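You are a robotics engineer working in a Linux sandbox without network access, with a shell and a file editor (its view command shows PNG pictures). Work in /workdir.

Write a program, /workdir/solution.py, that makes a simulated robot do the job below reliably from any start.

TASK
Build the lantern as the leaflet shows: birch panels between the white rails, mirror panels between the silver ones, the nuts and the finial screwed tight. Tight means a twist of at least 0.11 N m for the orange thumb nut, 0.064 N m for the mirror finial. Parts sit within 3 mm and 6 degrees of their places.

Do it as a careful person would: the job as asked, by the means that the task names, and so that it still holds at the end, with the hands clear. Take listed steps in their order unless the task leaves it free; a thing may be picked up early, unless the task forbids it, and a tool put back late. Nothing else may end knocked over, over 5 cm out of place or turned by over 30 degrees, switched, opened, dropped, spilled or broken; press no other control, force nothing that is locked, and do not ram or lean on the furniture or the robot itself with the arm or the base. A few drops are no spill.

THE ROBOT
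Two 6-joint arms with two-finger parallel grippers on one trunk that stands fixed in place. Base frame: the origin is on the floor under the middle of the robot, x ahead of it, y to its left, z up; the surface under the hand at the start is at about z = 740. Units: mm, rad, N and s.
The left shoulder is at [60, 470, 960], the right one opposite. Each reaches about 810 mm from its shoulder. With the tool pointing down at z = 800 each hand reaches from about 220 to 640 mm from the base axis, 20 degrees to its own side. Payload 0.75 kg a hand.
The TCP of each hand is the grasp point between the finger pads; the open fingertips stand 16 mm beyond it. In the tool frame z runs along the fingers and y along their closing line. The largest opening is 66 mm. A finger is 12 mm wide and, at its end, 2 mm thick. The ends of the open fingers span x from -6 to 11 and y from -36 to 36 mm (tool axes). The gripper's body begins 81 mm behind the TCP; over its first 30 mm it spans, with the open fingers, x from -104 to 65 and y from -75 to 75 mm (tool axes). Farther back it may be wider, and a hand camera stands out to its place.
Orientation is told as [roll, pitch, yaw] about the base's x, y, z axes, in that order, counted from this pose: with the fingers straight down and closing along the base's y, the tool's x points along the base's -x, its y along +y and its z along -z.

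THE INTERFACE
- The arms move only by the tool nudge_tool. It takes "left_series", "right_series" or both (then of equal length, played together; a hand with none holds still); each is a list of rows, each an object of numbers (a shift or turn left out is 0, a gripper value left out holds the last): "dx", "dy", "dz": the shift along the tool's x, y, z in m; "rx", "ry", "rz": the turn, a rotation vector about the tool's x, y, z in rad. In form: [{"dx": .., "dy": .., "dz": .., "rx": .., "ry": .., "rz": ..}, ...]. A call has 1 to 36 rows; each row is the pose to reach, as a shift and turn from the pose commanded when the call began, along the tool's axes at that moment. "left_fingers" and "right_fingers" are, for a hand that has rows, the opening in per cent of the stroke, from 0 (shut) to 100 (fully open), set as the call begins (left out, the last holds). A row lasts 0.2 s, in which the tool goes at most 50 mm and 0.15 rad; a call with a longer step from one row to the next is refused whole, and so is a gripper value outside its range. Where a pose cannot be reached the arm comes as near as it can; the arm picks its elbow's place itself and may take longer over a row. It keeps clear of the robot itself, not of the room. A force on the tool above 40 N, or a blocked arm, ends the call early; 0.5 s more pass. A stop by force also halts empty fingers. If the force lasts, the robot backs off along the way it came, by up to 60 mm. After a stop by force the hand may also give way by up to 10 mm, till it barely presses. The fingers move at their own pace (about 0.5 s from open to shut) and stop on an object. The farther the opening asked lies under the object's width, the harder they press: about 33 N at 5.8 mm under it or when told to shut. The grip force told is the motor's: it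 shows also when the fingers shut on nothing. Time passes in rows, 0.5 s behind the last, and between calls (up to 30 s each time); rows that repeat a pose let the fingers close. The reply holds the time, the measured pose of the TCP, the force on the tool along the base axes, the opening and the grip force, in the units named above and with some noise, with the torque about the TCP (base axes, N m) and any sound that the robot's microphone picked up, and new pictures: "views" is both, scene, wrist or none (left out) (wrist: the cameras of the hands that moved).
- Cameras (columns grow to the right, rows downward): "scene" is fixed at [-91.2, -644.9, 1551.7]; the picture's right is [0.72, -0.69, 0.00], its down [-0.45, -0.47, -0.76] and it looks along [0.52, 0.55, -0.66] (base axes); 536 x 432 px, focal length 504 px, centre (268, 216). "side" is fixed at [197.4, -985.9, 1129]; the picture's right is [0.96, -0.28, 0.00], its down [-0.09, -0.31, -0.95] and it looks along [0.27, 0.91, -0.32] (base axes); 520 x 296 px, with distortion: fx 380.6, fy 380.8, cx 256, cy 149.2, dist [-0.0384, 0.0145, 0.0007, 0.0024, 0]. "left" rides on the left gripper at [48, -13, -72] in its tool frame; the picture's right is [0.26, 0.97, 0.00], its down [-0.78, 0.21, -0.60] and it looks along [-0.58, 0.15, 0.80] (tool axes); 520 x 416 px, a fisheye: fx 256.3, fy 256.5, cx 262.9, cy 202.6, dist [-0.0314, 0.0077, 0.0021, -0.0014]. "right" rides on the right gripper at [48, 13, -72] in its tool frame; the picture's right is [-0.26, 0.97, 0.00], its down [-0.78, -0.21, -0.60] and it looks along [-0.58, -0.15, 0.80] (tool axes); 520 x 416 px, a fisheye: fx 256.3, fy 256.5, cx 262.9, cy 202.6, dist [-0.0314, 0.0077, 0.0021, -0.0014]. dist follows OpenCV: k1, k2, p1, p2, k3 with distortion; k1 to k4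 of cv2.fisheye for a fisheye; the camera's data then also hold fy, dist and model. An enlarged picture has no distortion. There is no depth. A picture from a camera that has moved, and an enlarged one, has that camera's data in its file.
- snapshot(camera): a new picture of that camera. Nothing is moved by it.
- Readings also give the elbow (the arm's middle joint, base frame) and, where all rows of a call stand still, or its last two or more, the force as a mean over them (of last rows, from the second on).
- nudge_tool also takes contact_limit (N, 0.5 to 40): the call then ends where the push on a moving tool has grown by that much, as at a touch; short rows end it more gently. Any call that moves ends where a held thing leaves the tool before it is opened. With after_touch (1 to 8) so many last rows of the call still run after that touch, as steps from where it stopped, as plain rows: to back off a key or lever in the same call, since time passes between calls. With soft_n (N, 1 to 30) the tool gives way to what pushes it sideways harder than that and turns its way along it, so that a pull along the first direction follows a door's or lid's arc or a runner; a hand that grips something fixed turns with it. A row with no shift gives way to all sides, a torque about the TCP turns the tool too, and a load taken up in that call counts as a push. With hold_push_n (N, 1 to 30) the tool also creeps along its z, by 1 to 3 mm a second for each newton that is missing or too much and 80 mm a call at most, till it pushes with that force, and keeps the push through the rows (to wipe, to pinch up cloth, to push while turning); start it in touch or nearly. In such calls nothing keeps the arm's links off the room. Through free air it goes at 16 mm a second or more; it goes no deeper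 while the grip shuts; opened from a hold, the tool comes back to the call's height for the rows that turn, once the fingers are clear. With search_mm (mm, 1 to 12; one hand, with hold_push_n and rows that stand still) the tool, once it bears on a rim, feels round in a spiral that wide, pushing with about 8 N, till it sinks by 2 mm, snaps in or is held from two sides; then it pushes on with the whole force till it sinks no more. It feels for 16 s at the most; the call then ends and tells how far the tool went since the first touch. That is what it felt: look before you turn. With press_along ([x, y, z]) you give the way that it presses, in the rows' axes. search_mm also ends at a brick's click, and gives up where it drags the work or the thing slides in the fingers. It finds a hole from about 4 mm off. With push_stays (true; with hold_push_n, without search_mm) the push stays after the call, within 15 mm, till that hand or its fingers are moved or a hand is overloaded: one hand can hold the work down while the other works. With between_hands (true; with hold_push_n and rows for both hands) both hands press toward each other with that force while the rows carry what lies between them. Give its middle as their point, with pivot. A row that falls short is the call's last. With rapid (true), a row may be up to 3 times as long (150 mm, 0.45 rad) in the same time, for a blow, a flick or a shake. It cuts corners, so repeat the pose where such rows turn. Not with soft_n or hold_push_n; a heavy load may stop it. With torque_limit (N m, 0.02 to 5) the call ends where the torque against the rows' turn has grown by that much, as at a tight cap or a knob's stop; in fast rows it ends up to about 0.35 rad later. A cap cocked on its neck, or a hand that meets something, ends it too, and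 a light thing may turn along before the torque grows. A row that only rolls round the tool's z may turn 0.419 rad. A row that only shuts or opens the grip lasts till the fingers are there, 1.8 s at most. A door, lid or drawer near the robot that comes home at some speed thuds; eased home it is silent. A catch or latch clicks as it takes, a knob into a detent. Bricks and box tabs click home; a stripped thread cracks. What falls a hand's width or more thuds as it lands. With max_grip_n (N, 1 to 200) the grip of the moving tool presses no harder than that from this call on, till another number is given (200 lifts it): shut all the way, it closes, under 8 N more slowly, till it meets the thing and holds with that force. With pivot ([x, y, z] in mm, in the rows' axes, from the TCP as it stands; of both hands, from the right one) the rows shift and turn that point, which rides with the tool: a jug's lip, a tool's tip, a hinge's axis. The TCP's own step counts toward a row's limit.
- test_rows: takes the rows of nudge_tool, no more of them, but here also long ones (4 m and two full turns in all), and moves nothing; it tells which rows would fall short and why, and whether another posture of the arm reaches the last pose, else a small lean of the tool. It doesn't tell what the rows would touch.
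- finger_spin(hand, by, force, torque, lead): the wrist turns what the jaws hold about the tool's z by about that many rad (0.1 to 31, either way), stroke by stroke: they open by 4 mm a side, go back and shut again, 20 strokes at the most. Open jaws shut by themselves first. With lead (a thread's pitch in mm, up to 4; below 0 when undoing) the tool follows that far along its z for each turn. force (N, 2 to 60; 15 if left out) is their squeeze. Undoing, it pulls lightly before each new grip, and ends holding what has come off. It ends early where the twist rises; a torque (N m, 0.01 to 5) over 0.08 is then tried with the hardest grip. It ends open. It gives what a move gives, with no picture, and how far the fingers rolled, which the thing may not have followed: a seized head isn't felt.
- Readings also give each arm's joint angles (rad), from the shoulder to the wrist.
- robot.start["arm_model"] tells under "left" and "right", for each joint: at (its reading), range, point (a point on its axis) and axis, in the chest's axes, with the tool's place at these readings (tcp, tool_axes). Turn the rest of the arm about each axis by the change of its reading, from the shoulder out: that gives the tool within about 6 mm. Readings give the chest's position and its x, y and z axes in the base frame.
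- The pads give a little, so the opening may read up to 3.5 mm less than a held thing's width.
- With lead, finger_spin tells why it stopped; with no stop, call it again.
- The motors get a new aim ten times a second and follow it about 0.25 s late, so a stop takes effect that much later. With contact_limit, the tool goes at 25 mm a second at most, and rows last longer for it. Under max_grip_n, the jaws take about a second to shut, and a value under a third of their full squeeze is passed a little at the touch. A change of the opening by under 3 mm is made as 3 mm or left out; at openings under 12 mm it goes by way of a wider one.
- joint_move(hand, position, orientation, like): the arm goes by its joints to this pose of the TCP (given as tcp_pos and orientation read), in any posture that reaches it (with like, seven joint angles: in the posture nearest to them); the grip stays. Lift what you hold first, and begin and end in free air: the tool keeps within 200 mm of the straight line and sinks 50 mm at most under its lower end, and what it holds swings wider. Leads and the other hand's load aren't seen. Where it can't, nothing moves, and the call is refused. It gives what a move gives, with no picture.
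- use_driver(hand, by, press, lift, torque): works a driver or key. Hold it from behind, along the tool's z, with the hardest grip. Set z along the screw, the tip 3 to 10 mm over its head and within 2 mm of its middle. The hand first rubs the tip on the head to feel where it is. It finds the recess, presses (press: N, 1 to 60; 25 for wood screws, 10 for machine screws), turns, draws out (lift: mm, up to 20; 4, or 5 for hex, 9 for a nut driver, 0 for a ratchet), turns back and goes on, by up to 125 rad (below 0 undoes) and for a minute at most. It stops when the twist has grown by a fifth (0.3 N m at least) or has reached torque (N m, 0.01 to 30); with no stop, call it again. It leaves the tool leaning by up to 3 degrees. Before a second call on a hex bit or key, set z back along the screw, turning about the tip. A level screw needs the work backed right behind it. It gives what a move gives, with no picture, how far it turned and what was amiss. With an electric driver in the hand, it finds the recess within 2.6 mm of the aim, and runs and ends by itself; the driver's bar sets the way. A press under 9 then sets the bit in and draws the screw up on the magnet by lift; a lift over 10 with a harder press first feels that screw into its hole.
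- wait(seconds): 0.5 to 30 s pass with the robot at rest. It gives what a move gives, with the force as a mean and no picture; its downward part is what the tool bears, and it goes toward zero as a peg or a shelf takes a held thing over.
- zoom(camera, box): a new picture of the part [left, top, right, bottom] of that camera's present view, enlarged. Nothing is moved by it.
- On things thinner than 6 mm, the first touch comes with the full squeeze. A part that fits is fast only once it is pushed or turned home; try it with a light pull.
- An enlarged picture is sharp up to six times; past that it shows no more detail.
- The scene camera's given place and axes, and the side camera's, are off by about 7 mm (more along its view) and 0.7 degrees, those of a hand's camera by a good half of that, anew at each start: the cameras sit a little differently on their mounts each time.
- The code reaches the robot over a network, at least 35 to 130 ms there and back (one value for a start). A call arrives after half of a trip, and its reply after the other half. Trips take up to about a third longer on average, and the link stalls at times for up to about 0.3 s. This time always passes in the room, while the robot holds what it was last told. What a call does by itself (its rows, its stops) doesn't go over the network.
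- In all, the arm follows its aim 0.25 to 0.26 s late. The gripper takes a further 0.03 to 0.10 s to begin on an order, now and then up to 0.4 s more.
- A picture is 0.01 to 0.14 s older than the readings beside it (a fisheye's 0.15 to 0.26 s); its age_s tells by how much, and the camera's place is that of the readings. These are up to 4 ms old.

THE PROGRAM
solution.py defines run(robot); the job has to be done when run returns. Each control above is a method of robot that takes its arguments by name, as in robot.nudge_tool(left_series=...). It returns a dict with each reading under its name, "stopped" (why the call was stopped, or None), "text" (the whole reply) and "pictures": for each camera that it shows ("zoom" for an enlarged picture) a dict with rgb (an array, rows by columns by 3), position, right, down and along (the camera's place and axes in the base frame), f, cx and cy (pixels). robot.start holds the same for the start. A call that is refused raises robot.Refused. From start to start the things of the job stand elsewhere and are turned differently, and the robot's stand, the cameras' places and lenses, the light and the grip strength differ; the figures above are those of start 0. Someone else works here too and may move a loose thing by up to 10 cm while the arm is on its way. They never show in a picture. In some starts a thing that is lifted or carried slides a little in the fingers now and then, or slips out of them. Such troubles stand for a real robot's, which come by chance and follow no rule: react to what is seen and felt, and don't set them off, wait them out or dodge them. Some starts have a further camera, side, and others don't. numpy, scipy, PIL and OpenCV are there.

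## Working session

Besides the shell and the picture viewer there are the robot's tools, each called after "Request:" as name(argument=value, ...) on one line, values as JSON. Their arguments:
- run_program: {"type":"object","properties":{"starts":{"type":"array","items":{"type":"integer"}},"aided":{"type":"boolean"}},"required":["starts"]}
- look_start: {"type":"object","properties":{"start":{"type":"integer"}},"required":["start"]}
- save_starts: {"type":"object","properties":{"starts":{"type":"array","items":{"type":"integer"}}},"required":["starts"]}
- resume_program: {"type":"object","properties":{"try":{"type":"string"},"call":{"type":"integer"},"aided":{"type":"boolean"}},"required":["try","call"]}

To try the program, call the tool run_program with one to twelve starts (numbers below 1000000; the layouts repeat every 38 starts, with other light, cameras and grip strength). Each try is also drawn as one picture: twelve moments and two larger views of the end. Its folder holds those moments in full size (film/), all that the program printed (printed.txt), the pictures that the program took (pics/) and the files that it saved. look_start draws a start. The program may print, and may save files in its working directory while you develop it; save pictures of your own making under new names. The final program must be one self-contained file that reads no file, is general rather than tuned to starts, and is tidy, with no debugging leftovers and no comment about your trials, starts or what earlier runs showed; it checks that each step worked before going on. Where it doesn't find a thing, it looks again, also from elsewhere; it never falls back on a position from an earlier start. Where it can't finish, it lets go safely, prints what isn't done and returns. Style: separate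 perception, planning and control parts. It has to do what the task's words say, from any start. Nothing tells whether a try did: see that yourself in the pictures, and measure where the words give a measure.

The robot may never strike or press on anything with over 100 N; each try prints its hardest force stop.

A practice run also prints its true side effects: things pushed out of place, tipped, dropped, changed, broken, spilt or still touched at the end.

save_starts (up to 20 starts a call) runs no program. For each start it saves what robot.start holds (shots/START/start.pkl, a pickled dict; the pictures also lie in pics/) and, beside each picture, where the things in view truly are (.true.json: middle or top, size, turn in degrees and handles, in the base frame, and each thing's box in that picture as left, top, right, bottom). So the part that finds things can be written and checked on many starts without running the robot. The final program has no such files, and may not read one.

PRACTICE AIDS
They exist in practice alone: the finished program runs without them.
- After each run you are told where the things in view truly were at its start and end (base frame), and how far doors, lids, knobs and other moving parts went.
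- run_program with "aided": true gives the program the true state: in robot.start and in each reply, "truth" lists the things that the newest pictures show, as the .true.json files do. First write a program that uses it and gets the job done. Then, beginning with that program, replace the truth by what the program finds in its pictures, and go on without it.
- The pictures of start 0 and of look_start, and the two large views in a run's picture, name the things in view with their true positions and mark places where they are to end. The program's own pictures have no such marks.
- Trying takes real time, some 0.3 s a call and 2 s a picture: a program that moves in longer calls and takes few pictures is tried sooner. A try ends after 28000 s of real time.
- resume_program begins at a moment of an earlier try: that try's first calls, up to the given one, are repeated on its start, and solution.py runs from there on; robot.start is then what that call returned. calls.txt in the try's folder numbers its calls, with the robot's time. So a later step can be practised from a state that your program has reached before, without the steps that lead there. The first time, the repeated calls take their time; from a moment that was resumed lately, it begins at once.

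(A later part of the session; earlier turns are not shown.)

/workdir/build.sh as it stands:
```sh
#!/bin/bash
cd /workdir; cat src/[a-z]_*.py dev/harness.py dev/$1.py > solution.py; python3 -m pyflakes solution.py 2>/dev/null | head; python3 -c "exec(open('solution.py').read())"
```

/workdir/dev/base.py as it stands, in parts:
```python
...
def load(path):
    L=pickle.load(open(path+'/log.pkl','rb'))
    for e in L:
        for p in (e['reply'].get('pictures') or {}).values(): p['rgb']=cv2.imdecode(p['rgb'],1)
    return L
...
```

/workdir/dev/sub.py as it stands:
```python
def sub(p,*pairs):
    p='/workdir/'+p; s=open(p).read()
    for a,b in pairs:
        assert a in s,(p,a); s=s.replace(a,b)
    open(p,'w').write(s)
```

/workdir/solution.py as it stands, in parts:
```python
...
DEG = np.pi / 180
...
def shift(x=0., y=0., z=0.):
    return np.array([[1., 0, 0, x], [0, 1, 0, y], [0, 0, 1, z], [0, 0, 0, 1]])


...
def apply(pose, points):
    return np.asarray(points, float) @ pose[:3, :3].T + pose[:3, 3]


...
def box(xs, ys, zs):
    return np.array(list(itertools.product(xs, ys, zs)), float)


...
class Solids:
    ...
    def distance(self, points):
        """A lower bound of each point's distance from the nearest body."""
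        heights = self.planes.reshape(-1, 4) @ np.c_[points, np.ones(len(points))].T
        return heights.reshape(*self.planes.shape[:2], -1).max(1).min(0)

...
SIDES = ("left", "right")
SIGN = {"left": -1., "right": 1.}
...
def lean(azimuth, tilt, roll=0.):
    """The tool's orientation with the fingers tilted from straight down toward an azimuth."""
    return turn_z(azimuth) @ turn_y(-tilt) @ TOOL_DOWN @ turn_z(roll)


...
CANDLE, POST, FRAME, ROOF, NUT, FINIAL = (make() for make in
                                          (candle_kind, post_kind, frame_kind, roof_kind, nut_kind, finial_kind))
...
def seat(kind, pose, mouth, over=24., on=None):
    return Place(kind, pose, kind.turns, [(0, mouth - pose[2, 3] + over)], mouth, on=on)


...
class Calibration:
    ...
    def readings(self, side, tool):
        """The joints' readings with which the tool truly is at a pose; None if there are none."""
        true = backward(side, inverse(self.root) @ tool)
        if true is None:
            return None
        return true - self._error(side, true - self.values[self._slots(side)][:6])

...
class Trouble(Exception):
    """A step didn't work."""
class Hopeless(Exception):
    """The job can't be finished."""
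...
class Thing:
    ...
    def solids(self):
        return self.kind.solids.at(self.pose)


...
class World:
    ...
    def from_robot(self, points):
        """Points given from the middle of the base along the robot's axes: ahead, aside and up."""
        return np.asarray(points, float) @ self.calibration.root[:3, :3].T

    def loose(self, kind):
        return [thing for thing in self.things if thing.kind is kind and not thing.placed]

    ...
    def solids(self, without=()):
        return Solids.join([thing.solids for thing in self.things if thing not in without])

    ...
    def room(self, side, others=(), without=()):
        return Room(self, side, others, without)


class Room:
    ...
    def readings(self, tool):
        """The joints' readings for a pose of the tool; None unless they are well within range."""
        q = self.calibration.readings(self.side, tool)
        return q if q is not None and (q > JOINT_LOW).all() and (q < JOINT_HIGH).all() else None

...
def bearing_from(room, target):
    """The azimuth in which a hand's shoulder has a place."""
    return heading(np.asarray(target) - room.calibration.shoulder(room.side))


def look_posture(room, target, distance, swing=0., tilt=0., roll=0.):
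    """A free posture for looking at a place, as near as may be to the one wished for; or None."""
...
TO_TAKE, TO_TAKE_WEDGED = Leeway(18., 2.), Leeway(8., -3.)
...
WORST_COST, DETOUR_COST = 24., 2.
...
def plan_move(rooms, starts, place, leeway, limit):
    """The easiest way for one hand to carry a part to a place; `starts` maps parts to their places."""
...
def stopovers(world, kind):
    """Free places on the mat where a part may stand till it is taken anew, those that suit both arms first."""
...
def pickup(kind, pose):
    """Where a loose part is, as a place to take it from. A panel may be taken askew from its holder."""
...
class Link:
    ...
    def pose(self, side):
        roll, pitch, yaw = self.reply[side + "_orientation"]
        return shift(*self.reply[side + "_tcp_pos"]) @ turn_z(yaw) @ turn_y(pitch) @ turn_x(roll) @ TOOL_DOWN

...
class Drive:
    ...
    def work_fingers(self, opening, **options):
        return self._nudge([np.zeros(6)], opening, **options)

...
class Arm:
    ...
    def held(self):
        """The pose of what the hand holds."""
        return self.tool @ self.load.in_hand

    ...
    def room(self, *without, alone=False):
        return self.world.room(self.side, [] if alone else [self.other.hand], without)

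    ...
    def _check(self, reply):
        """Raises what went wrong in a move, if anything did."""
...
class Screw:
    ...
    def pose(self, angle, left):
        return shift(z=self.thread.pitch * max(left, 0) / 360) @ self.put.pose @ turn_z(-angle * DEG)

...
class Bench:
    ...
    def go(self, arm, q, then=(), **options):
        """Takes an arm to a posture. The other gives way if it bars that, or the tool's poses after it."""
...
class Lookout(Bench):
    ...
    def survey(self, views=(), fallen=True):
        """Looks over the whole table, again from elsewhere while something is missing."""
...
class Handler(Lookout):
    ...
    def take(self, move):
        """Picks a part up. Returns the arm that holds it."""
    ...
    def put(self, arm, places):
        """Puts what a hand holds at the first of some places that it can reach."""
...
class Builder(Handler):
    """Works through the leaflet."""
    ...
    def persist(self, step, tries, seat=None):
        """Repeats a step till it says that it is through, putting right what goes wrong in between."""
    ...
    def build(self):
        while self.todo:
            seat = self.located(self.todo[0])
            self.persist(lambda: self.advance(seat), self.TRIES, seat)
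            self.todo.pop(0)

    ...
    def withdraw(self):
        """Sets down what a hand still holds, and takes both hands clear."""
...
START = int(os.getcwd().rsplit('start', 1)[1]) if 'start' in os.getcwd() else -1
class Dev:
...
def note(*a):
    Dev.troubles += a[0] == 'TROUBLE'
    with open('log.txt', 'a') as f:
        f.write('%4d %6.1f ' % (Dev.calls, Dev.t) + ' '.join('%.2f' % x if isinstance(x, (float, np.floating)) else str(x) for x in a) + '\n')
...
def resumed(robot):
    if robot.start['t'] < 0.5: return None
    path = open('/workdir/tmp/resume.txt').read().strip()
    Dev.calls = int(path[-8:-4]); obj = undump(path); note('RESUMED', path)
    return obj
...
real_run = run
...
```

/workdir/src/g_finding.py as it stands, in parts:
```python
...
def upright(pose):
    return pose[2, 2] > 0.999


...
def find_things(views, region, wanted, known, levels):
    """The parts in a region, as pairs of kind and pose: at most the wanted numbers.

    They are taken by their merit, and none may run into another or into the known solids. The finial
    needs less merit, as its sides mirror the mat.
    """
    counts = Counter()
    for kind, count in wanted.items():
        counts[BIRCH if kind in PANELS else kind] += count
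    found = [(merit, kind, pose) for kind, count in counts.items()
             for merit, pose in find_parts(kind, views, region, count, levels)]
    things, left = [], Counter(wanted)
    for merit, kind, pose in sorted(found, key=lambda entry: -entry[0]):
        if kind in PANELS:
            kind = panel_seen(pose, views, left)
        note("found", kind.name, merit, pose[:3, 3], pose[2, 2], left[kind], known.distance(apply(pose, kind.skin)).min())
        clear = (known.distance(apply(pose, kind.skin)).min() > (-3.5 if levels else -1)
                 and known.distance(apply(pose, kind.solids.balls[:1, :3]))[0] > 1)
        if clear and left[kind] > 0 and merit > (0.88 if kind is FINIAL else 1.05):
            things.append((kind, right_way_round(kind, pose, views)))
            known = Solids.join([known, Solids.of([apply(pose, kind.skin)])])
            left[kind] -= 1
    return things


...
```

```bash
cd /workdir && cat src/k_control.py src/m_start.py src/b_robot.py
```

```text
# ======================================================================
# Control: the arms
# ======================================================================

class Link:
    """Passes calls on to the robot and keeps the newest readings."""

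    def __init__(self, robot):
        self.robot, self.reply = robot, robot.start

    def call(self, name, **arguments):
        try:
            reply = getattr(self.robot, name)(**arguments)
        except self.robot.Refused as refusal:
            raise Trouble("the robot refused %s: %s" % (name, refusal))
        if "left_tcp_pos" in reply:
            self.reply = reply
        return reply

    def pose(self, side):
        roll, pitch, yaw = self.reply[side + "_orientation"]
        return shift(*self.reply[side + "_tcp_pos"]) @ turn_z(yaw) @ turn_y(pitch) @ turn_x(roll) @ TOOL_DOWN

    def joints(self, side):
        """The joints' readings, refined by the reading of the tool's pose."""
        q = np.delete(self.reply[side + "_joint angles"], 2)
        weights = 1 / np.r_[[0.17] * 3, [0.8e-3] * 3]
        slopes = jacobian(side, q) * weights[:, None]
        miss = to_twist(inverse(forward(side, q)) @ self.pose(side)) * weights
        return q + np.linalg.solve(slopes.T @ slopes + np.eye(6) / 0.6e-3 ** 2, slopes.T @ miss)


class Play:
    """How far each joint rests from its command: it sags, and friction holds it back.

    `bearing` is 1 or -1 for a joint that is being dragged one way or the other.
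    """

    SAG = np.array([0, 3.0, 2.2, 6., 6., 6.]) * 1e-3
    FRICTION = np.array([1.5, 3., 6., 4., 4., 5.]) * 1e-3
    FRICTION_UNDER_LOAD = np.array([0, 1.7, 0, 0, 0, 0]) * 1e-3
    TAKE_UP = 1.2e-3

    def __init__(self, side):
        self.side, self.bearing = side, np.zeros(6)

    def lag(self, q):
        torques = weight_torques(self.side, q)
        return self.SAG * torques - self.bearing * (self.FRICTION + self.FRICTION_UNDER_LOAD * np.abs(torques))

    def command(self, previous, q):
        """The command that takes the joints on from one posture to the next."""
        self.bearing = np.clip(self.bearing + (q - previous) / self.TAKE_UP, -1, 1)
        return q - self.lag(q)


class Drive:
    """Moves one arm so that its joints' readings follow a path.

    The robot takes steps from its last command, so that command is kept count of. After a stop it
    is only guessed, and the drive isn't `sure` till it is restarted.
    """

    ROW_TIME, ROW_STEP, SPIN = 0.2, np.array([49, 0.147]), 0.68

    def __init__(self, link, side):
        self.link, self.side, self.play = link, side, Play(side)
        self.goal = self.command = self.q
        self.sure = False

    @property
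    def q(self):
        return self.link.joints(self.side)

    @property
    def opening(self):
        return self.link.reply[self.side + "_gripper_width"]

    def _rest_at(self, q):
        self.play.bearing[:] = 0
        self.goal, self.command = q, q - self.play.lag(q)

    def restart(self, q):
        """Commands a posture outright. For free air."""
        self._rest_at(q)
        aim = forward(self.side, self.command)
        r = aim @ TOOL_DOWN
        orientation = [np.arctan2(r[2, 1], r[2, 2]), -np.arcsin(r[2, 0]), np.arctan2(r[1, 0], r[0, 0])]
        reply = self.link.call("joint_move", hand=self.side, position=aim[:3, 3].tolist(),
                               orientation=[float(angle) for angle in orientation], like=np.insert(q, 2, 0).tolist())
        self.sure = not reply["stopped"]

    def timed(self, path, speed, spin):
        """One posture a row along a path, gently gaining and losing speed."""
        path = np.array([self.goal] + list(path))
        path = np.vstack([path[:1]] + [np.linspace(a, b, 2 + int(np.abs(b - a).max() / 0.08))[1:]
                                       for a, b in zip(path, path[1:])])
        tools = [forward(self.side, q) for q in path]
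        steps = np.c_[[gap(a, b) for a, b in zip(tools, tools[1:])], np.abs(np.diff(path, axis=0)).max(1)]
        limits = np.array([speed, spin, 1.6 * spin]) * self.ROW_TIME
        rows = np.r_[0, np.cumsum((steps / limits).max(1) + 1e-9)]
        for count in itertools.count(max(1, int(rows[-1]))):
            middles = np.arange(count) + 0.5
            paces = np.minimum(1, np.minimum(middles / 1.5, (count - middles) / 2))
            if paces.sum() >= rows[-1]:
                marks = np.cumsum(paces) / paces.sum() * rows[-1]
                return list(np.array([np.interp(marks, rows, column) for column in path.T]).T)

    def _nudge(self, twists, opening=None, **options):
        rows = [dict(zip(("dx", "dy", "dz", "rx", "ry", "rz"), (twist / [1e3, 1e3, 1e3, 1, 1, 1]).tolist()))
                for twist in twists]
        if opening is not None:
            options[self.side + "_fingers"] = float(np.clip(100 * opening / STROKE, 0, 100))
        reply = self.link.call("nudge_tool", **{self.side + "_series": rows}, **options)
        if reply["stopped"]:
            self._rest_at(self.q)
            self.sure = False
        return reply

    def send(self, postures, **options):
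        """Plays one posture a row. Returns the last reply; after a stop the rest is left out."""
        commands = [self.play.command(*pair) for pair in zip([self.goal, *postures], postures)]
        self.goal = postures[-1]
        return self._command(commands, **options)

    def _command(self, commands, **options):
        aims, self.command = [forward(self.side, self.command)], commands[-1]
        for command in commands:
            aim = forward(self.side, command)
            parts = int(max(np.array(gap(aims[-1], aim)) / self.ROW_STEP) / (3 if options.get("rapid") else 1)) + 1
            aims += [blend(aims[-1], aim, part / parts) for part in range(1, parts + 1)]
        while True:
            twists = [to_twist(inverse(aims[0]) @ aim) for aim in aims[1:37]]
            twists = list(itertools.takewhile(lambda twist: np.linalg.norm(twist[3:]) < 2.9, twists))
            reply, aims = self._nudge(twists, **options), aims[len(twists):]
            if reply["stopped"] or len(aims) == 1:
                return reply

    def follow(self, path, speed=220., spin=None, wait=0, rest=0, **options):
        """Follows a path of postures. It may wait for some rows before that, and rest for some after."""
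        spin = spin or min(self.SPIN, speed / 90)
        if spin > self.SPIN:
            options["rapid"] = True
        postures = self.timed(path, speed, spin)
        return self.send([self.goal] * wait + postures + postures[-1:] * rest, **options)

    def work_fingers(self, opening, **options):
        return self._nudge([np.zeros(6)], opening, **options)

    def trim(self, step, rows=1):
        """Turns some joints by a small step from where they are, and lets the others rest.

        A joint that has stuck harder than expected gets its step on top of its last command.
        """
        self.goal, self.play.bearing = self.q + step, np.sign(step)
        expected, further = self.goal - self.play.lag(self.goal), self.command + step
        end = np.where(step * (further - expected) > 0, further, expected)
        start = np.where(step == 0, end, self.command + np.sign(step) * np.maximum(abs(end - self.command) - abs(step), 0))
        return self._command(list(np.linspace(start, end, rows + 1)[1:]))

    def relax(self):
        """Takes any push off, by commanding the posture that the arm is in."""
        self.play.bearing[:] = 0
        self.goal = self.q
        return self.send([self.goal])


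# ======================================================================
# The job: getting one's bearings
# ======================================================================

MAT_LEVEL = 750.
# Swing, tilt and roll of the tool (degrees) and the camera's distance for the views of the base.
CALIBRATION_VIEWS = ((0, 15, 0, 250), (0, 15, 70, 230), (-10, 25, 130, 230), (35, 30, -20, 240),
                     (0, 15, -70, 230), (-35, 30, 20, 240), (0, 42, 0, 250))


class Bench:
    """Both arms, and what is known about the table."""

    def __init__(self, robot):
        self.link = Link(robot)
        self.world = World(Calibration(shift(450, 0, MAT_LEVEL)))
        self.arms = {side: Arm(self.link, side, self.world) for side in SIDES}
        self.arms["left"].other, self.arms["right"].other = self.arms["right"], self.arms["left"]

    @property
    def calibration(self):
        return self.world.calibration

    @staticmethod
    def high_posture(side, swing, reach, tilt):
        """A posture high over the table, swung from straight ahead toward the other arm."""
        azimuth = SIGN[side] * swing * DEG
        place = SHOULDER[side] + [reach * np.cos(azimuth), reach * np.sin(azimuth), 50]
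        return backward(side, shift(*place) @ lean(azimuth, tilt * DEG))

    def parking(self, arm):
        return self.high_posture(arm.side, 25, 330, 5)

    def park(self, arm):
        arm.travel(self.parking(arm))

    def go(self, arm, q, then=(), **options):
        """Takes an arm to a posture. The other gives way if it bars that, or the tool's poses after it."""
        room = arm.room()
        if any(room.elbow_room(tool) < 15 for tool in (self.calibration.tool(arm.side, q), *then)):
            self.park(arm.other)
        try:
            arm.travel(q, **options)
        except Blocked:
            self.park(arm.other)
            arm.travel(q, **options)

    def wake(self):
        for arm in self.arms.values():
            arm.drive.restart(self.parking(arm))

    def spot_base(self, arm):
        """Looks for the base from high up. Returns the view, and the base's pose in it."""
        for swing, reach, tilt in ((52, 520, 20), (35, 500, 15), (70, 540, 25), (50, 400, 10), (52, 600, 35)):
            arm.drive.follow([self.high_posture(arm.side, swing, reach, tilt)], opening=STROKE, rest=2)
            view = arm.wide_view()
            view.cov = np.zeros((6, 6))
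            base = find_base(view, 0.)
            if base is not None:
                return view, base
        raise Trouble("the base isn't to be seen")

    def adopt_base(self, view, base):
        """Makes the base's axes the world's, with the long rods where the model has them."""
        view = copy.copy(view)
        view.pose, view.blockers = inverse(base) @ view.pose, view.blockers.at(inverse(base))
        if long_rods_swapped([view]):
            base = base @ turn_z(60 * DEG)
        base = inverse(self.calibration.root) @ base
        self.world.calibration = Calibration(shift(*base[:2, 3], MAT_LEVEL) @ turn_z(heading(base[:2, 0])))

    def anchor(self, view, doubtful=None):
        """Corrects a view's camera pose by the lantern in it, and learns from that. True if it could.

        A `doubtful` thing is left out of the lantern, and so is what may lie behind it.
        """
        loose, root = [thing for thing in self.world.things if not thing.placed], self.calibration.root
        lantern = Assembly([thing for thing in self.world.placed() if thing is not doubtful])
        probe = view.among(*(thing.solids for thing in loose), *([doubtful.solids.grown(2)] if doubtful else []))
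        probe.cov = np.zeros((6, 6))
        result = fit(lantern, np.eye(4), carry(view.pose, view.cov), [probe])
        note("anchor", view.side, result.match, result.count, to_twist(result.pose) / [1, 1, 1, DEG, DEG, DEG])
        keep("anchor", views=[probe], kind=lantern, pose=result.pose, guess=np.eye(4), cov=carry(view.pose, view.cov)) if len(self.world.placed()) > 1 else None
        if result.match < 0.48 or result.count < 50:
            return False
        view.pose, view.blockers = inverse(result.pose) @ view.pose, view.blockers.at(inverse(result.pose))
        view.cov = carry(inverse(view.pose), result.cov)
        self.calibration.saw_base(view.side, view.q, view.pose,
                                  adjoint(view.pose).T @ result.information @ adjoint(view.pose))
        for thing in loose:
            thing.pose = self.calibration.root @ inverse(root) @ thing.pose
        return True

    def renewed(self, view):
        """A view with its camera's pose as the calibration now has it."""
        pose = self.calibration.camera(view.side, view.q)
        view = copy.copy(view)
        view.blockers = view.blockers.at(pose @ inverse(view.pose))
        view.pose, view.cov = pose, self.calibration.camera_cov(view.side, view.q)
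        return view

    def calibrate(self, arm, first):
        """Shows an arm's camera the base from several sides. Returns those views."""
        view, base = self.spot_base(arm)
        camera = inverse(base) @ view.pose
        if first:
            self.adopt_base(view, base)
        expected = self.calibration.camera(arm.side, view.q)
        camera = min((turn_z(k * 60 * DEG) @ camera for k in range(6)), key=lambda pose: gap(pose, expected)[1])
        self.calibration.saw_base(arm.side, view.q, camera, np.linalg.inv(carry(inverse(camera), spread(0.6, 0.4))))
        views, pictures = [], []
        for swing, tilt, roll, distance in CALIBRATION_VIEWS:
            q = look_posture(arm.room(), (0, 0, PLATE_TOP), distance, *np.array([swing, tilt, roll]) * DEG)
            if q is not None:
                arm.travel(q, rest=1)
                pictures.append(arm.wide_picture())
                view = arm.view_of(pictures[-1])
                if self.anchor(view):
                    views.append(view)
        mount = find_mount(arm.side, pictures) if len(views) >= 4 else None
        if mount is None:
            raise Trouble("the %s camera could not be calibrated" % arm.side)
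        self.calibration.saw_fingers(arm.side, *mount)
        return views


# ======================================================================
# Models: the robot
# ======================================================================

SIDES = ("left", "right")
SIGN = {"left": -1., "right": 1.}
SHOULDER = {side: np.array([60., -470 * SIGN[side], 960]) for side in SIDES}
ELBOW_OFFSET, LINK, HAND = 59.55, 300., 199.8
JOINT_LOW = np.array([-2.9, -1.7, 0.4, -2.9, 0.25, -2.9])
JOINT_HIGH = np.array([2.9, 1.23, 2.8, 2.9, 2.1, 2.9])
LEVERS = np.array([650., 650, 500, 230, 230, 110])
TOOL_DOWN = np.diag([-1., 1., -1., 1.])
STROKE, FULL_GRIP = 66., 200.
FINGERTIP = 18.5
PAD = np.array([3., 0., 14.])


def lean(azimuth, tilt, roll=0.):
    """The tool's orientation with the fingers tilted from straight down toward an azimuth."""
    return turn_z(azimuth) @ turn_y(-tilt) @ TOOL_DOWN @ turn_z(roll)


def chain(side, q):
    """The joints' axes, a point on each, and the pose of the tool."""
    sign = SIGN[side]
    steps = (turn_z(sign * q[0]), turn_y(q[1]), shift(ELBOW_OFFSET, 0, LINK) @ turn_y(q[2]),
             shift(z=LINK) @ turn_z(sign * q[3]), turn_y(q[4]), turn_z(sign * q[5]))
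    pose, axes, points = shift(*SHOULDER[side]), [], []
    for step, column in zip(steps, (2, 1, 1, 2, 1, 2)):
        pose = pose @ step
        axes.append(pose[:3, column] * (sign if column == 2 else 1))
        points.append(pose[:3, 3])
    return np.array(axes), np.array(points), pose @ shift(z=HAND)


def forward(side, q):
    return chain(side, q)[2]


def jacobian(side, q):
    """The tool's twist, in its own axes, for a turn of each joint."""
    axes, points, tool = chain(side, q)
    return np.r_[(np.cross(axes, tool[:3, 3] - points) @ tool[:3, :3]).T, (axes @ tool[:3, :3]).T]


def backward(side, tool):
    """The joint angles for a pose of the tool, elbow up; None out of reach."""
    wrist = tool[:3, 3] - HAND * tool[:3, 2] - SHOULDER[side]
    upper, kink = np.hypot(ELBOW_OFFSET, LINK), np.arctan2(ELBOW_OFFSET, LINK)
    cosine = (wrist @ wrist - upper ** 2 - LINK ** 2) / (2 * upper * LINK)
    if abs(cosine) > 1:
        return None
    bend, waist = np.arccos(cosine), heading(wrist)
    shoulder = (np.arctan2(np.hypot(*wrist[:2]), wrist[2]) - kink
                - np.arctan2(LINK * np.sin(bend), upper + LINK * cosine))
    rest = (turn_z(waist) @ turn_y(shoulder + bend + kink)).T @ tool
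    sign = SIGN[side]
    return np.array([sign * waist, shoulder, bend + kink, sign * heading(rest[:2, 2]),
                     np.arccos(np.clip(rest[2, 2], -1, 1)), sign * np.arctan2(rest[2, 1], -rest[2, 0])])


def weight_torques(side, q):
    """The torque (N m) that the arm's own weight puts on each joint."""
    axes, points, tool = chain(side, q)
    elbow, wrist = points[2], points[3]
    masses = np.array([0, 0.8, 0.35, 0.4, 0.15, 0.55])
    centres = np.array([points[0], (points[0] + elbow) / 2, elbow + (wrist - elbow) / 3,
                        elbow + (wrist - elbow) * 5 / 6, apply(tool, [0, 0, -147]), apply(tool, [-10, 0, -95])])
    beyond = np.cumsum(masses[::-1])[::-1, None]
    moments = np.cumsum((masses[:, None] * centres)[::-1], axis=0)[::-1] - beyond * points
    return 9.81e-3 * (moments[:, 0] * axes[:, 1] - moments[:, 1] * axes[:, 0])


def camera_mount(side):
    """Where a hand's camera is meant to sit in the tool's axes."""
    sign = SIGN[side]
    mount = shift(48.5, 13 * sign, -72)
    mount[:3, :3] = [[-.2549 * sign, -.776, -.5771], [.967, -.2038 * sign, -.153 * sign], [0, -.597, .8022]]
    u, _, v = np.linalg.svd(mount[:3, :3])
    mount[:3, :3] = u @ v
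    return mount


FINGER_HULLS = [np.vstack([box((-2, 8), (0, 2), (FINGERTIP,)), box((-23.5, 20.5), (5.5, 28), (-43,))]),
                np.vstack([box((-24, 20), (2, 28), (-81, -41)), box((30,), (2, 28), (-64, -52))])]
PALM_HULLS = {side: [box((-35, 30), (-75, 75), (-110, -81)),
                     box((30, 66), (13 * SIGN[side] - 13, 13 * SIGN[side] + 13), (-102, -76)),
                     box((-112, -30), (-25, 25), (-147, -98)),
                     box((-35, 35), (-45, 45), (-235, -110))] for side in SIDES}
FINGER = Solids.of(FINGER_HULLS)
PALM = {side: Solids.of(PALM_HULLS[side]) for side in SIDES}
FINGER_SKIN = np.vstack([surface(hull, 10.) for hull in FINGER_HULLS])
PALM_SKIN = {side: np.vstack([surface(hull, 14.) for hull in PALM_HULLS[side]]) for side in SIDES}
# The front of the robot's body, with the room that the robot keeps round it.
BODY_SKIN = surface(box((100, 178), (-420, 420), (770, 836)), 16.)


def fingers(opening):
    one = FINGER.at(shift(y=opening / 2))
    return Solids.join([one, one.at(np.diag([1., -1, 1, 1]))])


def hand_solids(side, opening):
    return Solids.join([fingers(opening), PALM[side]])


def hand_skin(side, opening):
    one = FINGER_SKIN + [0, opening / 2, 0]
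    return np.vstack([one, one * [1, -1, 1], PALM_SKIN[side]])
```

```bash
cd /workdir && cat src/a_geometry.py src/c_edges.py src/e_vision.py src/f_calibration.py
```

```text
"""Builds the lantern with two soft arms and their hand cameras.

The file has five parts: geometry, models (of the robot and of the kit),
perception, planning and control; the job itself is at the end.
Units are mm, rad, N and s. A pose is a 4 x 4 matrix; a twist is a shift and a
rotation vector in a pose's own axes.
"""
import copy
import itertools
from collections import Counter, namedtuple

import cv2
import numpy as np
from scipy.ndimage import gaussian_filter1d, maximum_filter
from scipy.spatial import ConvexHull

DEG = np.pi / 180


# ======================================================================
# Geometry
# ======================================================================

def shift(x=0., y=0., z=0.):
    return np.array([[1., 0, 0, x], [0, 1, 0, y], [0, 0, 1, z], [0, 0, 0, 1]])


def turn_x(angle):
    c, s = np.cos(angle), np.sin(angle)
    return np.array([[1., 0, 0, 0], [0, c, -s, 0], [0, s, c, 0], [0, 0, 0, 1]])


def turn_y(angle):
    c, s = np.cos(angle), np.sin(angle)
    return np.array([[c, 0, s, 0], [0, 1., 0, 0], [-s, 0, c, 0], [0, 0, 0, 1]])


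def turn_z(angle):
    c, s = np.cos(angle), np.sin(angle)
    return np.array([[c, -s, 0, 0], [s, c, 0, 0], [0, 0, 1., 0], [0, 0, 0, 1]])


def from_twist(twist):
    pose = shift(*twist[:3])
    pose[:3, :3] = cv2.Rodrigues(np.array(twist[3:], float))[0]
    return pose


def to_twist(pose):
    """The shift and the rotation vector of a pose, exact also for tiny turns."""
    r = pose[:3, :3]
    sine = np.array([r[2, 1] - r[1, 2], r[0, 2] - r[2, 0], r[1, 0] - r[0, 1]]) / 2
    size, cosine = np.linalg.norm(sine), (np.trace(r) - 1) / 2
    if cosine < -0.999:
        return np.r_[pose[:3, 3], cv2.Rodrigues(r.copy())[0].ravel()]
    return np.r_[pose[:3, 3], sine * np.arctan2(size, cosine) / max(size, 1e-12)]


def inverse(pose):
    result = np.eye(4)
    result[:3, :3] = pose[:3, :3].T
    result[:3, 3] = -pose[:3, :3].T @ pose[:3, 3]
    return result


def adjoint(pose):
    """Carries a twist from a pose's own axes to those that the pose is given in."""
    result = np.zeros((6, 6))
    result[:3, :3] = result[3:, 3:] = pose[:3, :3]
    result[:3, 3:] = np.cross(pose[:3, 3], pose[:3, :3].T).T
    return result


def carry(pose, cov):
    """Carries the covariance of a twist as `adjoint` carries the twist."""
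    a = adjoint(pose)
    return a @ cov @ a.T


def spread(shifts, turns):
    """The covariance of a twist from its deviations in mm and in degrees."""
    return np.diag(np.r_[np.ones(3) * shifts, np.ones(3) * turns * DEG] ** 2)


def apply(pose, points):
    return np.asarray(points, float) @ pose[:3, :3].T + pose[:3, 3]


def blend(start, end, share):
    return start @ from_twist(to_twist(inverse(start) @ end) * share)


def gap(a, b):
    """How far two poses are apart: distance and angle."""
    twist = to_twist(inverse(a) @ b)
    return np.linalg.norm(twist[:3]), np.linalg.norm(twist[3:])


def heading(vector):
    return np.arctan2(vector[1], vector[0])


def levelled(pose, height=None):
    """A pose set upright, and at another height if one is given."""
    return shift(*pose[:2, 3], pose[2, 3] if height is None else height) @ turn_z(heading(pose[:2, 0]))


def corners(count, radius, z, start=0.):
    angles = start + np.arange(count) * 2 * np.pi / count
    return np.c_[radius * np.cos(angles), radius * np.sin(angles), np.full(count, float(z))]


def prism(count, radius, low, high, start=0.):
    return np.vstack([corners(count, radius, low, start), corners(count, radius, high, start)])


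def box(xs, ys, zs):
    return np.array(list(itertools.product(xs, ys, zs)), float)


def surface(hull, step=5.):
    """Points spread over a convex body's surface."""
    points = []
    for a, b, c in hull[ConvexHull(hull).simplices]:
        count = int(max(np.linalg.norm([a - b, b - c, c - a], axis=1)) / step * 2) + 1
        u, v = np.mgrid[:count + 1, :count + 1].reshape(2, -1, 1) / count
        points.append((a + u * (b - a) + v * (c - a))[(u + v).ravel() < 1.001])
    points = np.vstack([hull, *points])
    return points[np.unique(np.floor(points / step), axis=0, return_index=True)[1]]


class Solids:
    """A set of convex bodies, kept as their planes, their corners and a ball round each."""

    def __init__(self, planes, points, balls):
        self.planes, self.points, self.balls = planes, points, balls

    @classmethod
    def of(cls, hulls):
        def body(hull):
            middle = (hull.min(0) + hull.max(0)) / 2
            ball = np.r_[middle, np.linalg.norm(hull - middle, axis=1).max()]
            return cls(np.unique(ConvexHull(hull).equations.round(4), axis=0)[None], hull, ball[None])

        return cls.join([body(hull) for hull in hulls])

    @classmethod
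    def join(cls, sets):
        slots = np.arange(max(s.planes.shape[1] for s in sets))
        return cls(np.concatenate([s.planes[:, slots % s.planes.shape[1]] for s in sets]),
                   np.vstack([s.points for s in sets]), np.vstack([s.balls for s in sets]))

    def at(self, pose):
        balls = np.column_stack([apply(pose, self.balls[:, :3]), self.balls[:, 3]])
        return Solids(self.planes @ inverse(pose), apply(pose, self.points), balls)

    def grown(self, margin):
        return Solids(self.planes - [0, 0, 0, margin], self.points, self.balls + [0, 0, 0, 2 * max(margin, 0)])

    def distance(self, points):
        """A lower bound of each point's distance from the nearest body."""
        heights = self.planes.reshape(-1, 4) @ np.c_[points, np.ones(len(points))].T
        return heights.reshape(*self.planes.shape[:2], -1).max(1).min(0)

    def hide(self, eye, points):
        """Which of the points lie behind a body, seen from the eye."""
        rays, middles = (points - eye).astype(np.float32), (self.balls[:, :3] - eye).astype(np.float32)
        lengths, dots = (rays ** 2).sum(1) + 1e-6, middles @ rays.T
        shares = np.clip(dots / lengths, 0, 1)
        near = shares * (shares * lengths - 2 * dots) < (self.balls[:, 3] ** 2 - (middles ** 2).sum(1))[:, None]
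        hidden = np.zeros(len(points), bool)
        for body in np.flatnonzero(near.any(1)):
            planes, some = self.planes[body], np.flatnonzero(near[body] & ~hidden)
            rate = planes[:, :3] @ rays[some].T
            cross = -(planes[:, :3] @ eye + planes[:, 3])[:, None] / np.where(np.abs(rate) < 1e-6, 1e-6, rate)
            enter = np.where(rate <= -1e-6, cross, 0).max(0)
            leave = np.where(rate > -1e-6, cross, 1).min(0)
            hidden[some] = (enter < np.minimum(leave, 1)) & (enter > 0)
        return hidden


# ======================================================================
# Models: edges
#
# An edge point is a row of place (3), tangent (3), outward direction (3) and
# shade: 1 where the thing is brighter than what lies outside, -1 where it is
# darker, 0 where it may be either.
# ======================================================================

def line(start, end, outward, shade=0, step=3.):
    start, end = np.array(start, float), np.array(end, float)
    length = np.linalg.norm(end - start)
    count = max(2, int(round(length / step)))
    places = start + np.outer((np.arange(count) + 0.7) / (count + 0.4), end - start)
    return np.c_[places, np.tile(np.r_[(end - start) / length, outward, shade], (count, 1))]


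def circle(radius, z, shade=0, count=24):
    """The rim of a disc or, with a negative radius, of a hole."""
    out = corners(count, 1., 0., np.pi / count)
    return np.c_[out * abs(radius) + [0, 0, z], -out[:, 1], out[:, 0], out[:, 2],
                 out * np.sign(radius), np.full(count, shade)]


def polygon(points, shade=0, step=3., hole=False, count=None):
    """The rim of a level face whose corners go anticlockwise, with points a step apart or so many a side."""
    sides = [(a, b, np.linalg.norm(b - a)) for a, b in zip(points, np.roll(points, -1, axis=0))]
    return np.vstack([line(a, b, np.cross(b - a, [0, 0, -1 if hole else 1]) / length, shade,
                           length / count if count else step) for a, b, length in sides])


def flanks(eye, radius, low, high, shade=0, centre=(0., 0.), step=3.):
    """The two outlines of an upright cylinder as an eye sees them."""
    away = np.array(centre) - eye[:2]
    half = np.arccos(min(radius / np.linalg.norm(away), 0.99))
    outs = [np.array([np.cos(a), np.sin(a)]) for a in (heading(-away) + half, heading(-away) - half)]
    return np.vstack([line((*(centre + radius * o), low), (*(centre + radius * o), high), (*o, 0), shade, step)
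                      for o in outs])


def moved(edges, pose):
    turn = pose[:3, :3].T
    return np.c_[apply(pose, edges[:, :3]), edges[:, 3:6] @ turn, edges[:, 6:9] @ turn, edges[:, 9]]


def finger_edges(opening):
    """The outline of both fingers' ends as the hand's own camera sees it."""
    upper, lower = np.array([7.8, 0.68, FINGERTIP]), np.array([-1.58, 0., FINGERTIP - 2.33])
    one = np.vstack([line(upper, upper + (6.95, 16.16, -36), (0, 1, .3), -1, 2.),
                     line(lower, lower + (-12.96, 3.56, -36), (-1, -1, 0), -1, 2.),
                     line(upper, lower, (0, -1, .5), -1, 2.)])
    one = moved(one, shift(y=opening / 2))
    return np.vstack([one, moved(one, np.diag([1., -1, 1, 1]))])


# ======================================================================
# Perception: pictures, and fitting a model's edges to them
# ======================================================================

class View:
    """A picture with its camera's pose, that pose's covariance and what may hide things in it."""

    FISHEYE_EDGE = 1.03

    def __init__(self, picture, pose=None, cov=None, blockers=None):
        self.rgb = cv2.GaussianBlur(picture["rgb"].astype(np.float32), (0, 0), 0.7)
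        self.focal = np.array([picture["f"], picture.get("fy", picture["f"])])
        self.centre = np.array([picture["cx"], picture["cy"]]) - 0.5
        self.bend = picture["dist"] if picture.get("model") == "fisheye" else None
        self.pose, self.cov, self.blockers = pose, cov, blockers

    @property
    def eye(self):
        return self.pose[:3, 3]

    def among(self, *solids):
        """The same view with more that may hide things."""
        view = copy.copy(self)
        view.blockers = Solids.join([self.blockers, *solids])
        return view

    def pixels(self, local):
        """Where points given in the camera's axes lie in the picture."""
        if self.bend is None:
            return local[..., :2] / np.maximum(local[..., 2:], 1e-3) * self.focal + self.centre
        radius = np.maximum(np.hypot(local[..., 0], local[..., 1]), 1e-9)
        angle = np.arctan2(radius, local[..., 2])
        bent = angle * np.polyval([*self.bend[3::-1], 1.], angle ** 2)
        return local[..., :2] * (bent / radius)[..., None] * self.focal + self.centre

    def covers(self, pixels, margin=4):
        size = np.array(self.rgb.shape[1::-1])
        inside = ((pixels > margin) & (pixels < size - 1 - margin)).all(-1)
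        if self.bend is not None:
            inside &= np.linalg.norm((pixels - self.centre) / self.focal, axis=-1) < self.FISHEYE_EDGE
        return inside

    def sample(self, pixels):
        pixels = np.clip(pixels, -9, 9999).astype(np.float32)
        return cv2.remap(self.rgb, pixels[..., 0], pixels[..., 1], cv2.INTER_LINEAR,
                         borderMode=cv2.BORDER_REPLICATE)

    def sees(self, points):
        seen = self.covers(self.pixels(apply(inverse(self.pose), points)))
        if self.blockers is not None and seen.any():
            seen[seen] = ~self.blockers.hide(self.eye, points[seen])
        return seen

    def colours(self, points):
        """The colours at those of the points that are in sight."""
        points = points[self.sees(points)]
        if not len(points):
            return np.zeros((0, 3))
        return self.sample(self.pixels(apply(inverse(self.pose), points))[None])[0]


class Trace:
    """How strong an edge there is along the normal of each of a model's edge points."""

    STEP = 0.5

    def __init__(self, view, pose, edges, cov, least=2.):
        to_camera = inverse(view.pose) @ pose
        local, turn = apply(to_camera, edges[:, :3]), to_camera[:3, :3]
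        self.pixels = view.pixels(local)
        rates = np.stack([view.pixels(local + 0.01 * axis) - self.pixels for axis in turn.T], 2) / 0.01
        along = np.einsum("nij,nj->ni", rates, edges[:, 3:6])
        along /= np.linalg.norm(along, axis=1, keepdims=True) + 1e-9
        normal = along[:, ::-1] * [1, -1]
        normal *= np.where(np.einsum("ni,nij,nj->n", normal, rates, edges[:, 6:9]) < 0, -1, 1)[:, None]
        slope = np.einsum("ni,nij->nj", normal, rates)
        self.normal = normal
        self.jacobian = np.c_[slope, np.cross(edges[:, :3], slope)]
        self.scale = np.median(np.linalg.norm(slope, axis=1))
        deviation = np.sqrt(np.einsum("ni,ij,nj->n", self.jacobian, cov, self.jacobian))
        self.reach = float(np.clip(3 * np.percentile(deviation, 90), least, 60))
        steps = np.arange(-np.ceil(self.reach) - 1.5, np.ceil(self.reach) + 1.6, self.STEP)
        spots = self.pixels[:, None] + steps[:, None] * normal[:, None]
        colours = sum(view.sample(spots + aside * along[:, None]) for aside in (-1.5, 0, 1.5)) / 3
        drop, shade = colours[:, :-2] - colours[:, 2:], edges[:, 9:]
        contrast = np.where(shade == 0, np.sqrt((drop ** 2).mean(2)), drop @ np.float32([.5, .3, .2]) * shade)
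        brightness = colours[:, 1:-1].mean(2)
        self.strength = np.maximum(contrast, 0) * np.sqrt(150 / (brightness + 30))
        self.offsets = steps[1:-1]

    def appeal(self, blur):
        """Between 0 and 1 for each point and offset: is there an edge about here?"""
        score = self.strength ** 2 / (self.strength ** 2 + 7. ** 2)
        width = max(1, int(blur / self.STEP))
        score = gaussian_filter1d(maximum_filter(score, (1, width)), blur / self.STEP / 2, axis=1)
        return score - score.mean(1, keepdims=True)

    def nearest(self):
        """The offset and the weight of the most likely edge for each point."""
        left, middle, right = self.strength[:, :-2], self.strength[:, 1:-1], self.strength[:, 2:]
        peaks = (middle >= left) & (middle > right) & (middle > 2.5)
        offsets = self.offsets[1:-1]
        score = np.where(peaks, np.sqrt(middle) * np.exp(-0.5 * (offsets / (0.7 * self.reach)) ** 2), 0)
        best = np.arange(len(score)), score.argmax(1)
        curve = np.minimum(left[best] - 2 * middle[best] + right[best], -1e-6)
        offset = offsets[best[1]] + np.clip(0.5 * (left[best] - right[best]) / curve, -1, 1) * self.STEP
        return offset, np.where(score[best] > 0, np.minimum(middle[best] / 12, 1), 0)


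# `match` is the share of a model's edge points in sight that met an edge, `worst` that share among
# the edges of the direction that did worst, and `count` the number of those points.
Fit = namedtuple("Fit", "pose cov information match worst count")


def visible_edges(model, pose, view):
    eye = apply(inverse(pose), view.eye)
    edges = model.edges(eye)
    if model.solids is not None:
        edges = edges[~model.solids.grown(-0.4).hide(eye, edges[:, :3])]
    return edges[view.sees(apply(pose, edges[:, :3]))]


def best_twist(traces, cov):
    """The twist under which the edges are best met, by a sampling search that narrows down."""
    random = np.random.default_rng(0)
    prior = np.linalg.inv(cov)
    mean, scatter = np.zeros(6), cov * 1.5
    for share in (5, 7, 10, 14, 20):
        twists = mean + random.standard_normal((500, 6)) @ np.linalg.cholesky(scatter).T
        twists[0] = mean
        score = -0.5 * np.einsum("ni,ij,nj->n", twists, prior, twists)
        for trace in traces:
            appeal = trace.appeal(max(1.5, trace.reach / share))
            columns = np.rint((trace.jacobian @ twists.T - trace.offsets[0]) / trace.STEP).astype(int)
            columns = np.clip(columns, 0, appeal.shape[1] - 1)
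            score += 0.4 * np.take_along_axis(appeal, columns, 1).sum(0)
        best = twists[np.argsort(-score)[:25]]
        mean, scatter = best[:8].mean(0), np.cov(best.T) * 1.3 + scatter * 0.08
    return mean


def worst_share(normals, met):
    weights = (normals @ corners(12, 1., 0.)[:6, :2].T) ** 4
    return (met @ weights / (weights.sum(0) + 1e-9)).min()


def fit(model, guess, cov, views):
    """The pose near a guess at which a model's edges lie best on the views' edges.

    Each view's camera may be off by its own covariance.
    """
    prior = np.linalg.inv(cov)
    shown = [(view, visible_edges(model, guess, view)) for view in views]
    shown = [(view, edges) for view, edges in shown if len(edges) >= 6]
    if not shown:
        return Fit(guess, cov, np.zeros((6, 6)), 0., 0., 0)
    doubts = [carry(inverse(guess) @ view.pose, view.cov) + spread(1e-3, 1e-4) for view, _ in shown]
    traces = [Trace(view, guess, edges, cov + doubt, 4.) for (view, edges), doubt in zip(shown, doubts)]
    pose = guess @ from_twist(best_twist(traces, cov))
    widest = max(trace.reach for trace in traces)
    own = [np.zeros(6) for _ in shown]
    for round_, reach in enumerate((np.clip(widest / 5, 3.5, 8), 3.5, 2.5, 2.)):
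        if round_ in (0, 2):
            sights = [visible_edges(model, pose, view) for view, _ in shown]
        found = []
        for index, (view, _) in enumerate(shown):
            if len(sights[index]):
                trace = Trace(view, pose @ from_twist(own[index]), sights[index], np.zeros((6, 6)), reach)
                offset, weight = trace.nearest()
                found.append((index, trace, offset + trace.jacobian @ own[index], weight))
        step, away = np.zeros(6), to_twist(inverse(guess) @ pose)
        for tolerance in (reach / 2, reach / 3, reach / 4):
            information, pull, couplings = np.zeros((6, 6)), np.zeros(6), []
            for index, trace, offset, weight in found:
                noise = max(tolerance, 0.5, 0.12 * trace.scale)
                rest = offset - trace.jacobian @ (step + own[index])
                weighted = trace.jacobian.T * (0.3 * weight / noise ** 2 / (1 + (rest / noise) ** 2 / 2) ** 2)
                hessian, gradient = weighted @ trace.jacobian, weighted @ offset
                gain = np.linalg.inv(hessian + np.linalg.inv(doubts[index]))
                information += hessian - hessian @ gain @ hessian
                pull += gradient - hessian @ gain @ gradient
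                couplings.append((index, gain @ gradient, gain @ hessian))
            step = np.linalg.solve(information + prior, pull - prior @ away)
            for index, alone, shared in couplings:
                own[index] = alone - shared @ step
        pose = pose @ from_twist(step)
    met = [(weight > 0.25) & (np.abs(offset - trace.jacobian @ (step + own[index])) < max(0.9, 0.25 * trace.scale))
           for index, trace, offset, weight in found]
    if not met:
        return Fit(guess, cov, np.zeros((6, 6)), 0., 0., 0)
    worst = np.mean([worst_share(trace.normal, hits) for (_, trace, _, _), hits in zip(found, met)])
    met, information = np.concatenate(met), (information + information.T) / 2
    return Fit(pose, np.linalg.inv(information + prior), information, met.mean(), worst, len(met))


def better(first, second):
    """The first of two fits, unless the second is clearly better."""
    return second if second.match > first.match + 0.04 and second.count > 0.6 * first.count else first


def fit_again(first, model, guesses, cov, views):
    return better(first, max((fit(model, guess, cov, views) for guess in guesses), key=lambda result: result.match))


# ======================================================================
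# Perception: where the hands and their cameras truly are
# ======================================================================

class Calibration:
    """Links the joints' readings to the world, whose axes are those of the lantern's base.

    For each arm it holds the readings' offsets, how far the links sag under their weight and
    how the camera sits; and it holds where the base stands. All follow by least squares from
    pictures of the base and of the fingers.
    """

    SAG = np.array([0., -0.8e-3, 0., 0., 0., 0.])
    ARM_DOUBT = np.r_[[0.06] * 6, 1e-5, 1e-3, 1.5e-3, 4e-3, 4e-3, 1e-5, [5.] * 3, [0.5 * DEG] * 3]
    BASE_DOUBT = np.array([60., 60., 4., 10 * DEG])
    BASE_SLIP = np.array([0.7, 0.7, 0., 0.3 * DEG])
    JOINT_NOISE = 0.8e-3

    def __init__(self, base):
        arm = np.r_[np.zeros(6), self.SAG, np.zeros(6)]
        self.start = np.r_[arm, arm, base[:3, 3], heading(base[:2, 0])]
        self.prior = np.diag(np.r_[self.ARM_DOUBT, self.ARM_DOUBT, self.BASE_DOUBT] ** -2.)
        self.base_sights, self.finger_sights = [], []
        self._adopt(self.start.copy(), np.linalg.inv(self.prior))

    def _adopt(self, values, cov):
        self.values, self.cov = values, cov
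        self.root = inverse(shift(*values[36:39]) @ turn_z(values[39]))
        self.mount = {side: camera_mount(side) @ from_twist(values[self._slots(side)][12:]) for side in SIDES}

    @staticmethod
    def _slots(side):
        return slice(0, 18) if side == "left" else slice(18, 36)

    def _error(self, side, q):
        values = self.values[self._slots(side)]
        return values[:6] + values[6:12] * weight_torques(side, q)

    def tool(self, side, q):
        return self.root @ forward(side, q + self._error(side, q))

    def camera(self, side, q):
        return self.tool(side, q) @ self.mount[side]

    def shoulder(self, side):
        return apply(self.root, SHOULDER[side])

    def readings(self, side, tool):
        """The joints' readings with which the tool truly is at a pose; None if there are none."""
        true = backward(side, inverse(self.root) @ tool)
        if true is None:
            return None
        return true - self._error(side, true - self.values[self._slots(side)][:6])

    def _linearised(self, side, q):
        """The camera's pose, how its twist follows the values, and the noise of that twist."""
        camera = self.camera(side, q)
        joints = adjoint(inverse(self.mount[side])) @ jacobian(side, q + self._error(side, q))
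        slopes = np.zeros((6, len(self.values)))
        slopes[:, self._slots(side)] = np.c_[joints, joints * weight_torques(side, q), np.eye(6)]
        to_camera = adjoint(inverse(camera))
        slopes[:, 36:39] = -to_camera[:, :3] @ self.root[:3, :3]
        slopes[:, 39] = -to_camera[:, 5]
        return camera, slopes, joints @ joints.T * self.JOINT_NOISE ** 2 + spread(0.15, 0.03)

    def camera_cov(self, side, q):
        _, slopes, noise = self._linearised(side, q)
        return slopes @ self.cov @ slopes.T + noise

    def saw_base(self, side, q, camera, information):
        """Takes in a camera's pose in the world, with the information of its twist."""
        self.base_sights.append((side, q, camera, information))
        self.solve()

    def saw_fingers(self, side, mount, information):
        self.finger_sights.append((side, mount, information))
        self.solve()

    def allow_slip(self):
        """Sums up what was seen so far, and allows that the base has since slipped in its nest."""
        self.cov[36:, 36:] += np.diag(self.BASE_SLIP ** 2)
        self.start, self.prior = self.values.copy(), np.linalg.inv(self.cov)
        self.base_sights, self.finger_sights = [], []

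    def solve(self):
        for _ in range(6):
            hessian, gradient = self.prior.copy(), self.prior @ (self.start - self.values)
            terms = []
            for side, q, seen, information in self.base_sights:
                camera, slopes, noise = self._linearised(side, q)
                terms.append((to_twist(inverse(camera) @ seen), slopes, information, noise))
            for side, seen, information in self.finger_sights:
                slopes = np.zeros((6, len(self.values)))
                slopes[:, self._slots(side)][:, 12:] = np.eye(6)
                terms.append((to_twist(inverse(self.mount[side]) @ seen), slopes, information, spread(0.1, 0.1)))
            for miss, slopes, information, noise in terms:
                weight = np.linalg.solve(np.eye(6) + information @ noise, information)
                unexplained = np.linalg.solve(np.eye(6) + weight @ slopes @ self.cov @ slopes.T, weight)
                weight = weight / (1 + miss @ unexplained @ miss / 30)
                hessian += slopes.T @ weight @ slopes
                gradient += slopes.T @ weight @ miss
            step = np.linalg.solve(hessian, gradient)
            self._adopt(self.values + step, np.linalg.inv(hessian))
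            if step @ hessian @ step < 4:
                break
```

```bash
cd /workdir && python3 - <<'E'
exec(open('/workdir/dev/sub.py').read())
sub('src/g_finding.py',("""        clear = (known.distance(apply(pose, kind.skin)).min() > (-3.5 if levels else -1)
                 and known.distance(apply(pose, kind.solids.balls[:1, :3]))[0] > 1)
""","""        over_middle = apply(pose, kind.solids.balls[0, :3]) + box((0,), (0,), (0, 5, 10))
        clear = (known.distance(apply(pose, kind.skin)).min() > (-3.5 if levels else -1)
                 and known.distance(over_middle).min() > 1)
"""))
E
cat > dev/e15.py <<'E'
# full runs; carry experiment on slip starts; forced topple on starts >= 380
def carry_test(robot):
    Dev.most_time = 1500; Dev.most_troubles = 14
    b = Builder(robot); b.persist(b.prepare, 2)
    rnd = np.random.default_rng(START)
    def step(kind):
        arm = next((arm for arm in b.arms.values() if arm.load), None)
        if arm is None:
            if not b.world.loose(kind): b.survey()
            if not b.world.loose(kind): raise Hopeless('no ' + kind.name)
            rooms = [b.world.room(side) for side in SIDES]
            starts = {t: pickup(t.kind, t.pose) for t in b.world.loose(kind)}
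            for stop in stopovers(b.world, kind):
                move = plan_move(rooms, starts, stop, TO_TAKE, WORST_COST)
                if move: break
            else: raise Trouble('no move')
            note('PLAN', kind.name, move.take.side, move.cost, move.thing.pose[:3, 3], move.thing.pose[2, 2])
            arm = b.take(move)
            for side_spot in ((-60, 0, 0), (-100, -SIGN[arm.side] * 200, 0)):
                q = look_posture(arm.room(alone=True), b.world.from_robot(side_spot), 300, 0, 15 * DEG)
                if q is not None: b.go(arm, q)
        b.put(arm, stopovers(b.world, arm.load.thing.kind))
        return True
    for kind in [NUT, ROOF, FINIAL, CANDLE, NUT, FRAME] * 8:
        try: b.persist(lambda: step(kind), 4, seat(kind, shift(z=500), 500))
        except Hopeless as e: note('HOPELESS', e)
def topple_test(robot):
    Dev.most_time = 1100; Dev.most_troubles = 14
    b = Builder(robot); b.persist(b.prepare, 2)
    for kind, height, tilt in ((CANDLE, 60, 75), (NUT, 90, 60), (FINIAL, 90, 60), (ROOF, 130, 30), (NUT, 140, 20), (FINIAL, 140, 20), (ROOF, 140, 15), (NUT, 140, 40)):
        s = next(s for s in b.todo if s.kind is kind)
        state = {'dropped': False}
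        def step():
            arm = next((arm for arm in b.arms.values() if arm.load), None)
            if arm is None:
                if not b.world.loose(kind): b.survey()
                if not b.world.loose(kind): raise Hopeless('no ' + kind.name)
                rooms = [b.world.room(side) for side in SIDES]
                things = b.world.loose(kind); things = [t for t in things if not upright(t.pose)] or things
                starts = {t: pickup(t.kind, t.pose) for t in things}
                for stop in stopovers(b.world, kind):
                    move = plan_move(rooms, starts, stop, TO_TAKE, WORST_COST)
                    if move: break
                else: raise Trouble('no move')
                note('PLAN', kind.name, move.take.side, move.cost, move.thing.pose[:3, 3], move.thing.pose[2, 2])
                arm = b.take(move)
            if not state['dropped']:
                state['dropped'] = True
                spot = stopovers(b.world, kind)[0].pose[:3, 3]
                tool = shift(*spot + [0, 0, height]) @ lean(bearing_from(arm.room(), spot), tilt * DEG)
                b.go(arm, arm.readings(tool), rest=1); note('DROPPED', kind.name, arm.held[:3, 3], arm.held[2, 2])
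                arm.drive.work_fingers(arm.load.grasp.width + 12); arm._check(arm.drive.work_fingers(0.))
            b.put(arm, stopovers(b.world, kind))
            return True
        try: b.persist(step, 5, seat(kind, shift(z=500), 500))
        except Hopeless as e: note('HOPELESS', e)
def main(robot):
    b = resumed(robot)
    if b is not None:
        b.build(); b.withdraw()
    elif START in (47, 52): carry_test(robot)
    elif START >= 380: topple_test(robot)
    else: real_run(robot)
E
rm -f tmp/abort; ./build.sh e15 && python3 -c "import ast;ast.parse(open('solution.py').read())"
python3 -c "
for s in (119,117,128,115,120,121,122,125,129,392,47,52): print(s, s%38, end=' | ')"; free -m
```

```text
119 5 | 117 3 | 128 14 | 115 1 | 120 6 | 121 7 | 122 8 | 125 11 | 129 15 | 392 12 | 47 9 | 52 14 |                total        used        free      shared  buff/cache   available
Mem:            3984         362        3179          13         669        3621
Swap:              0           0           0
```

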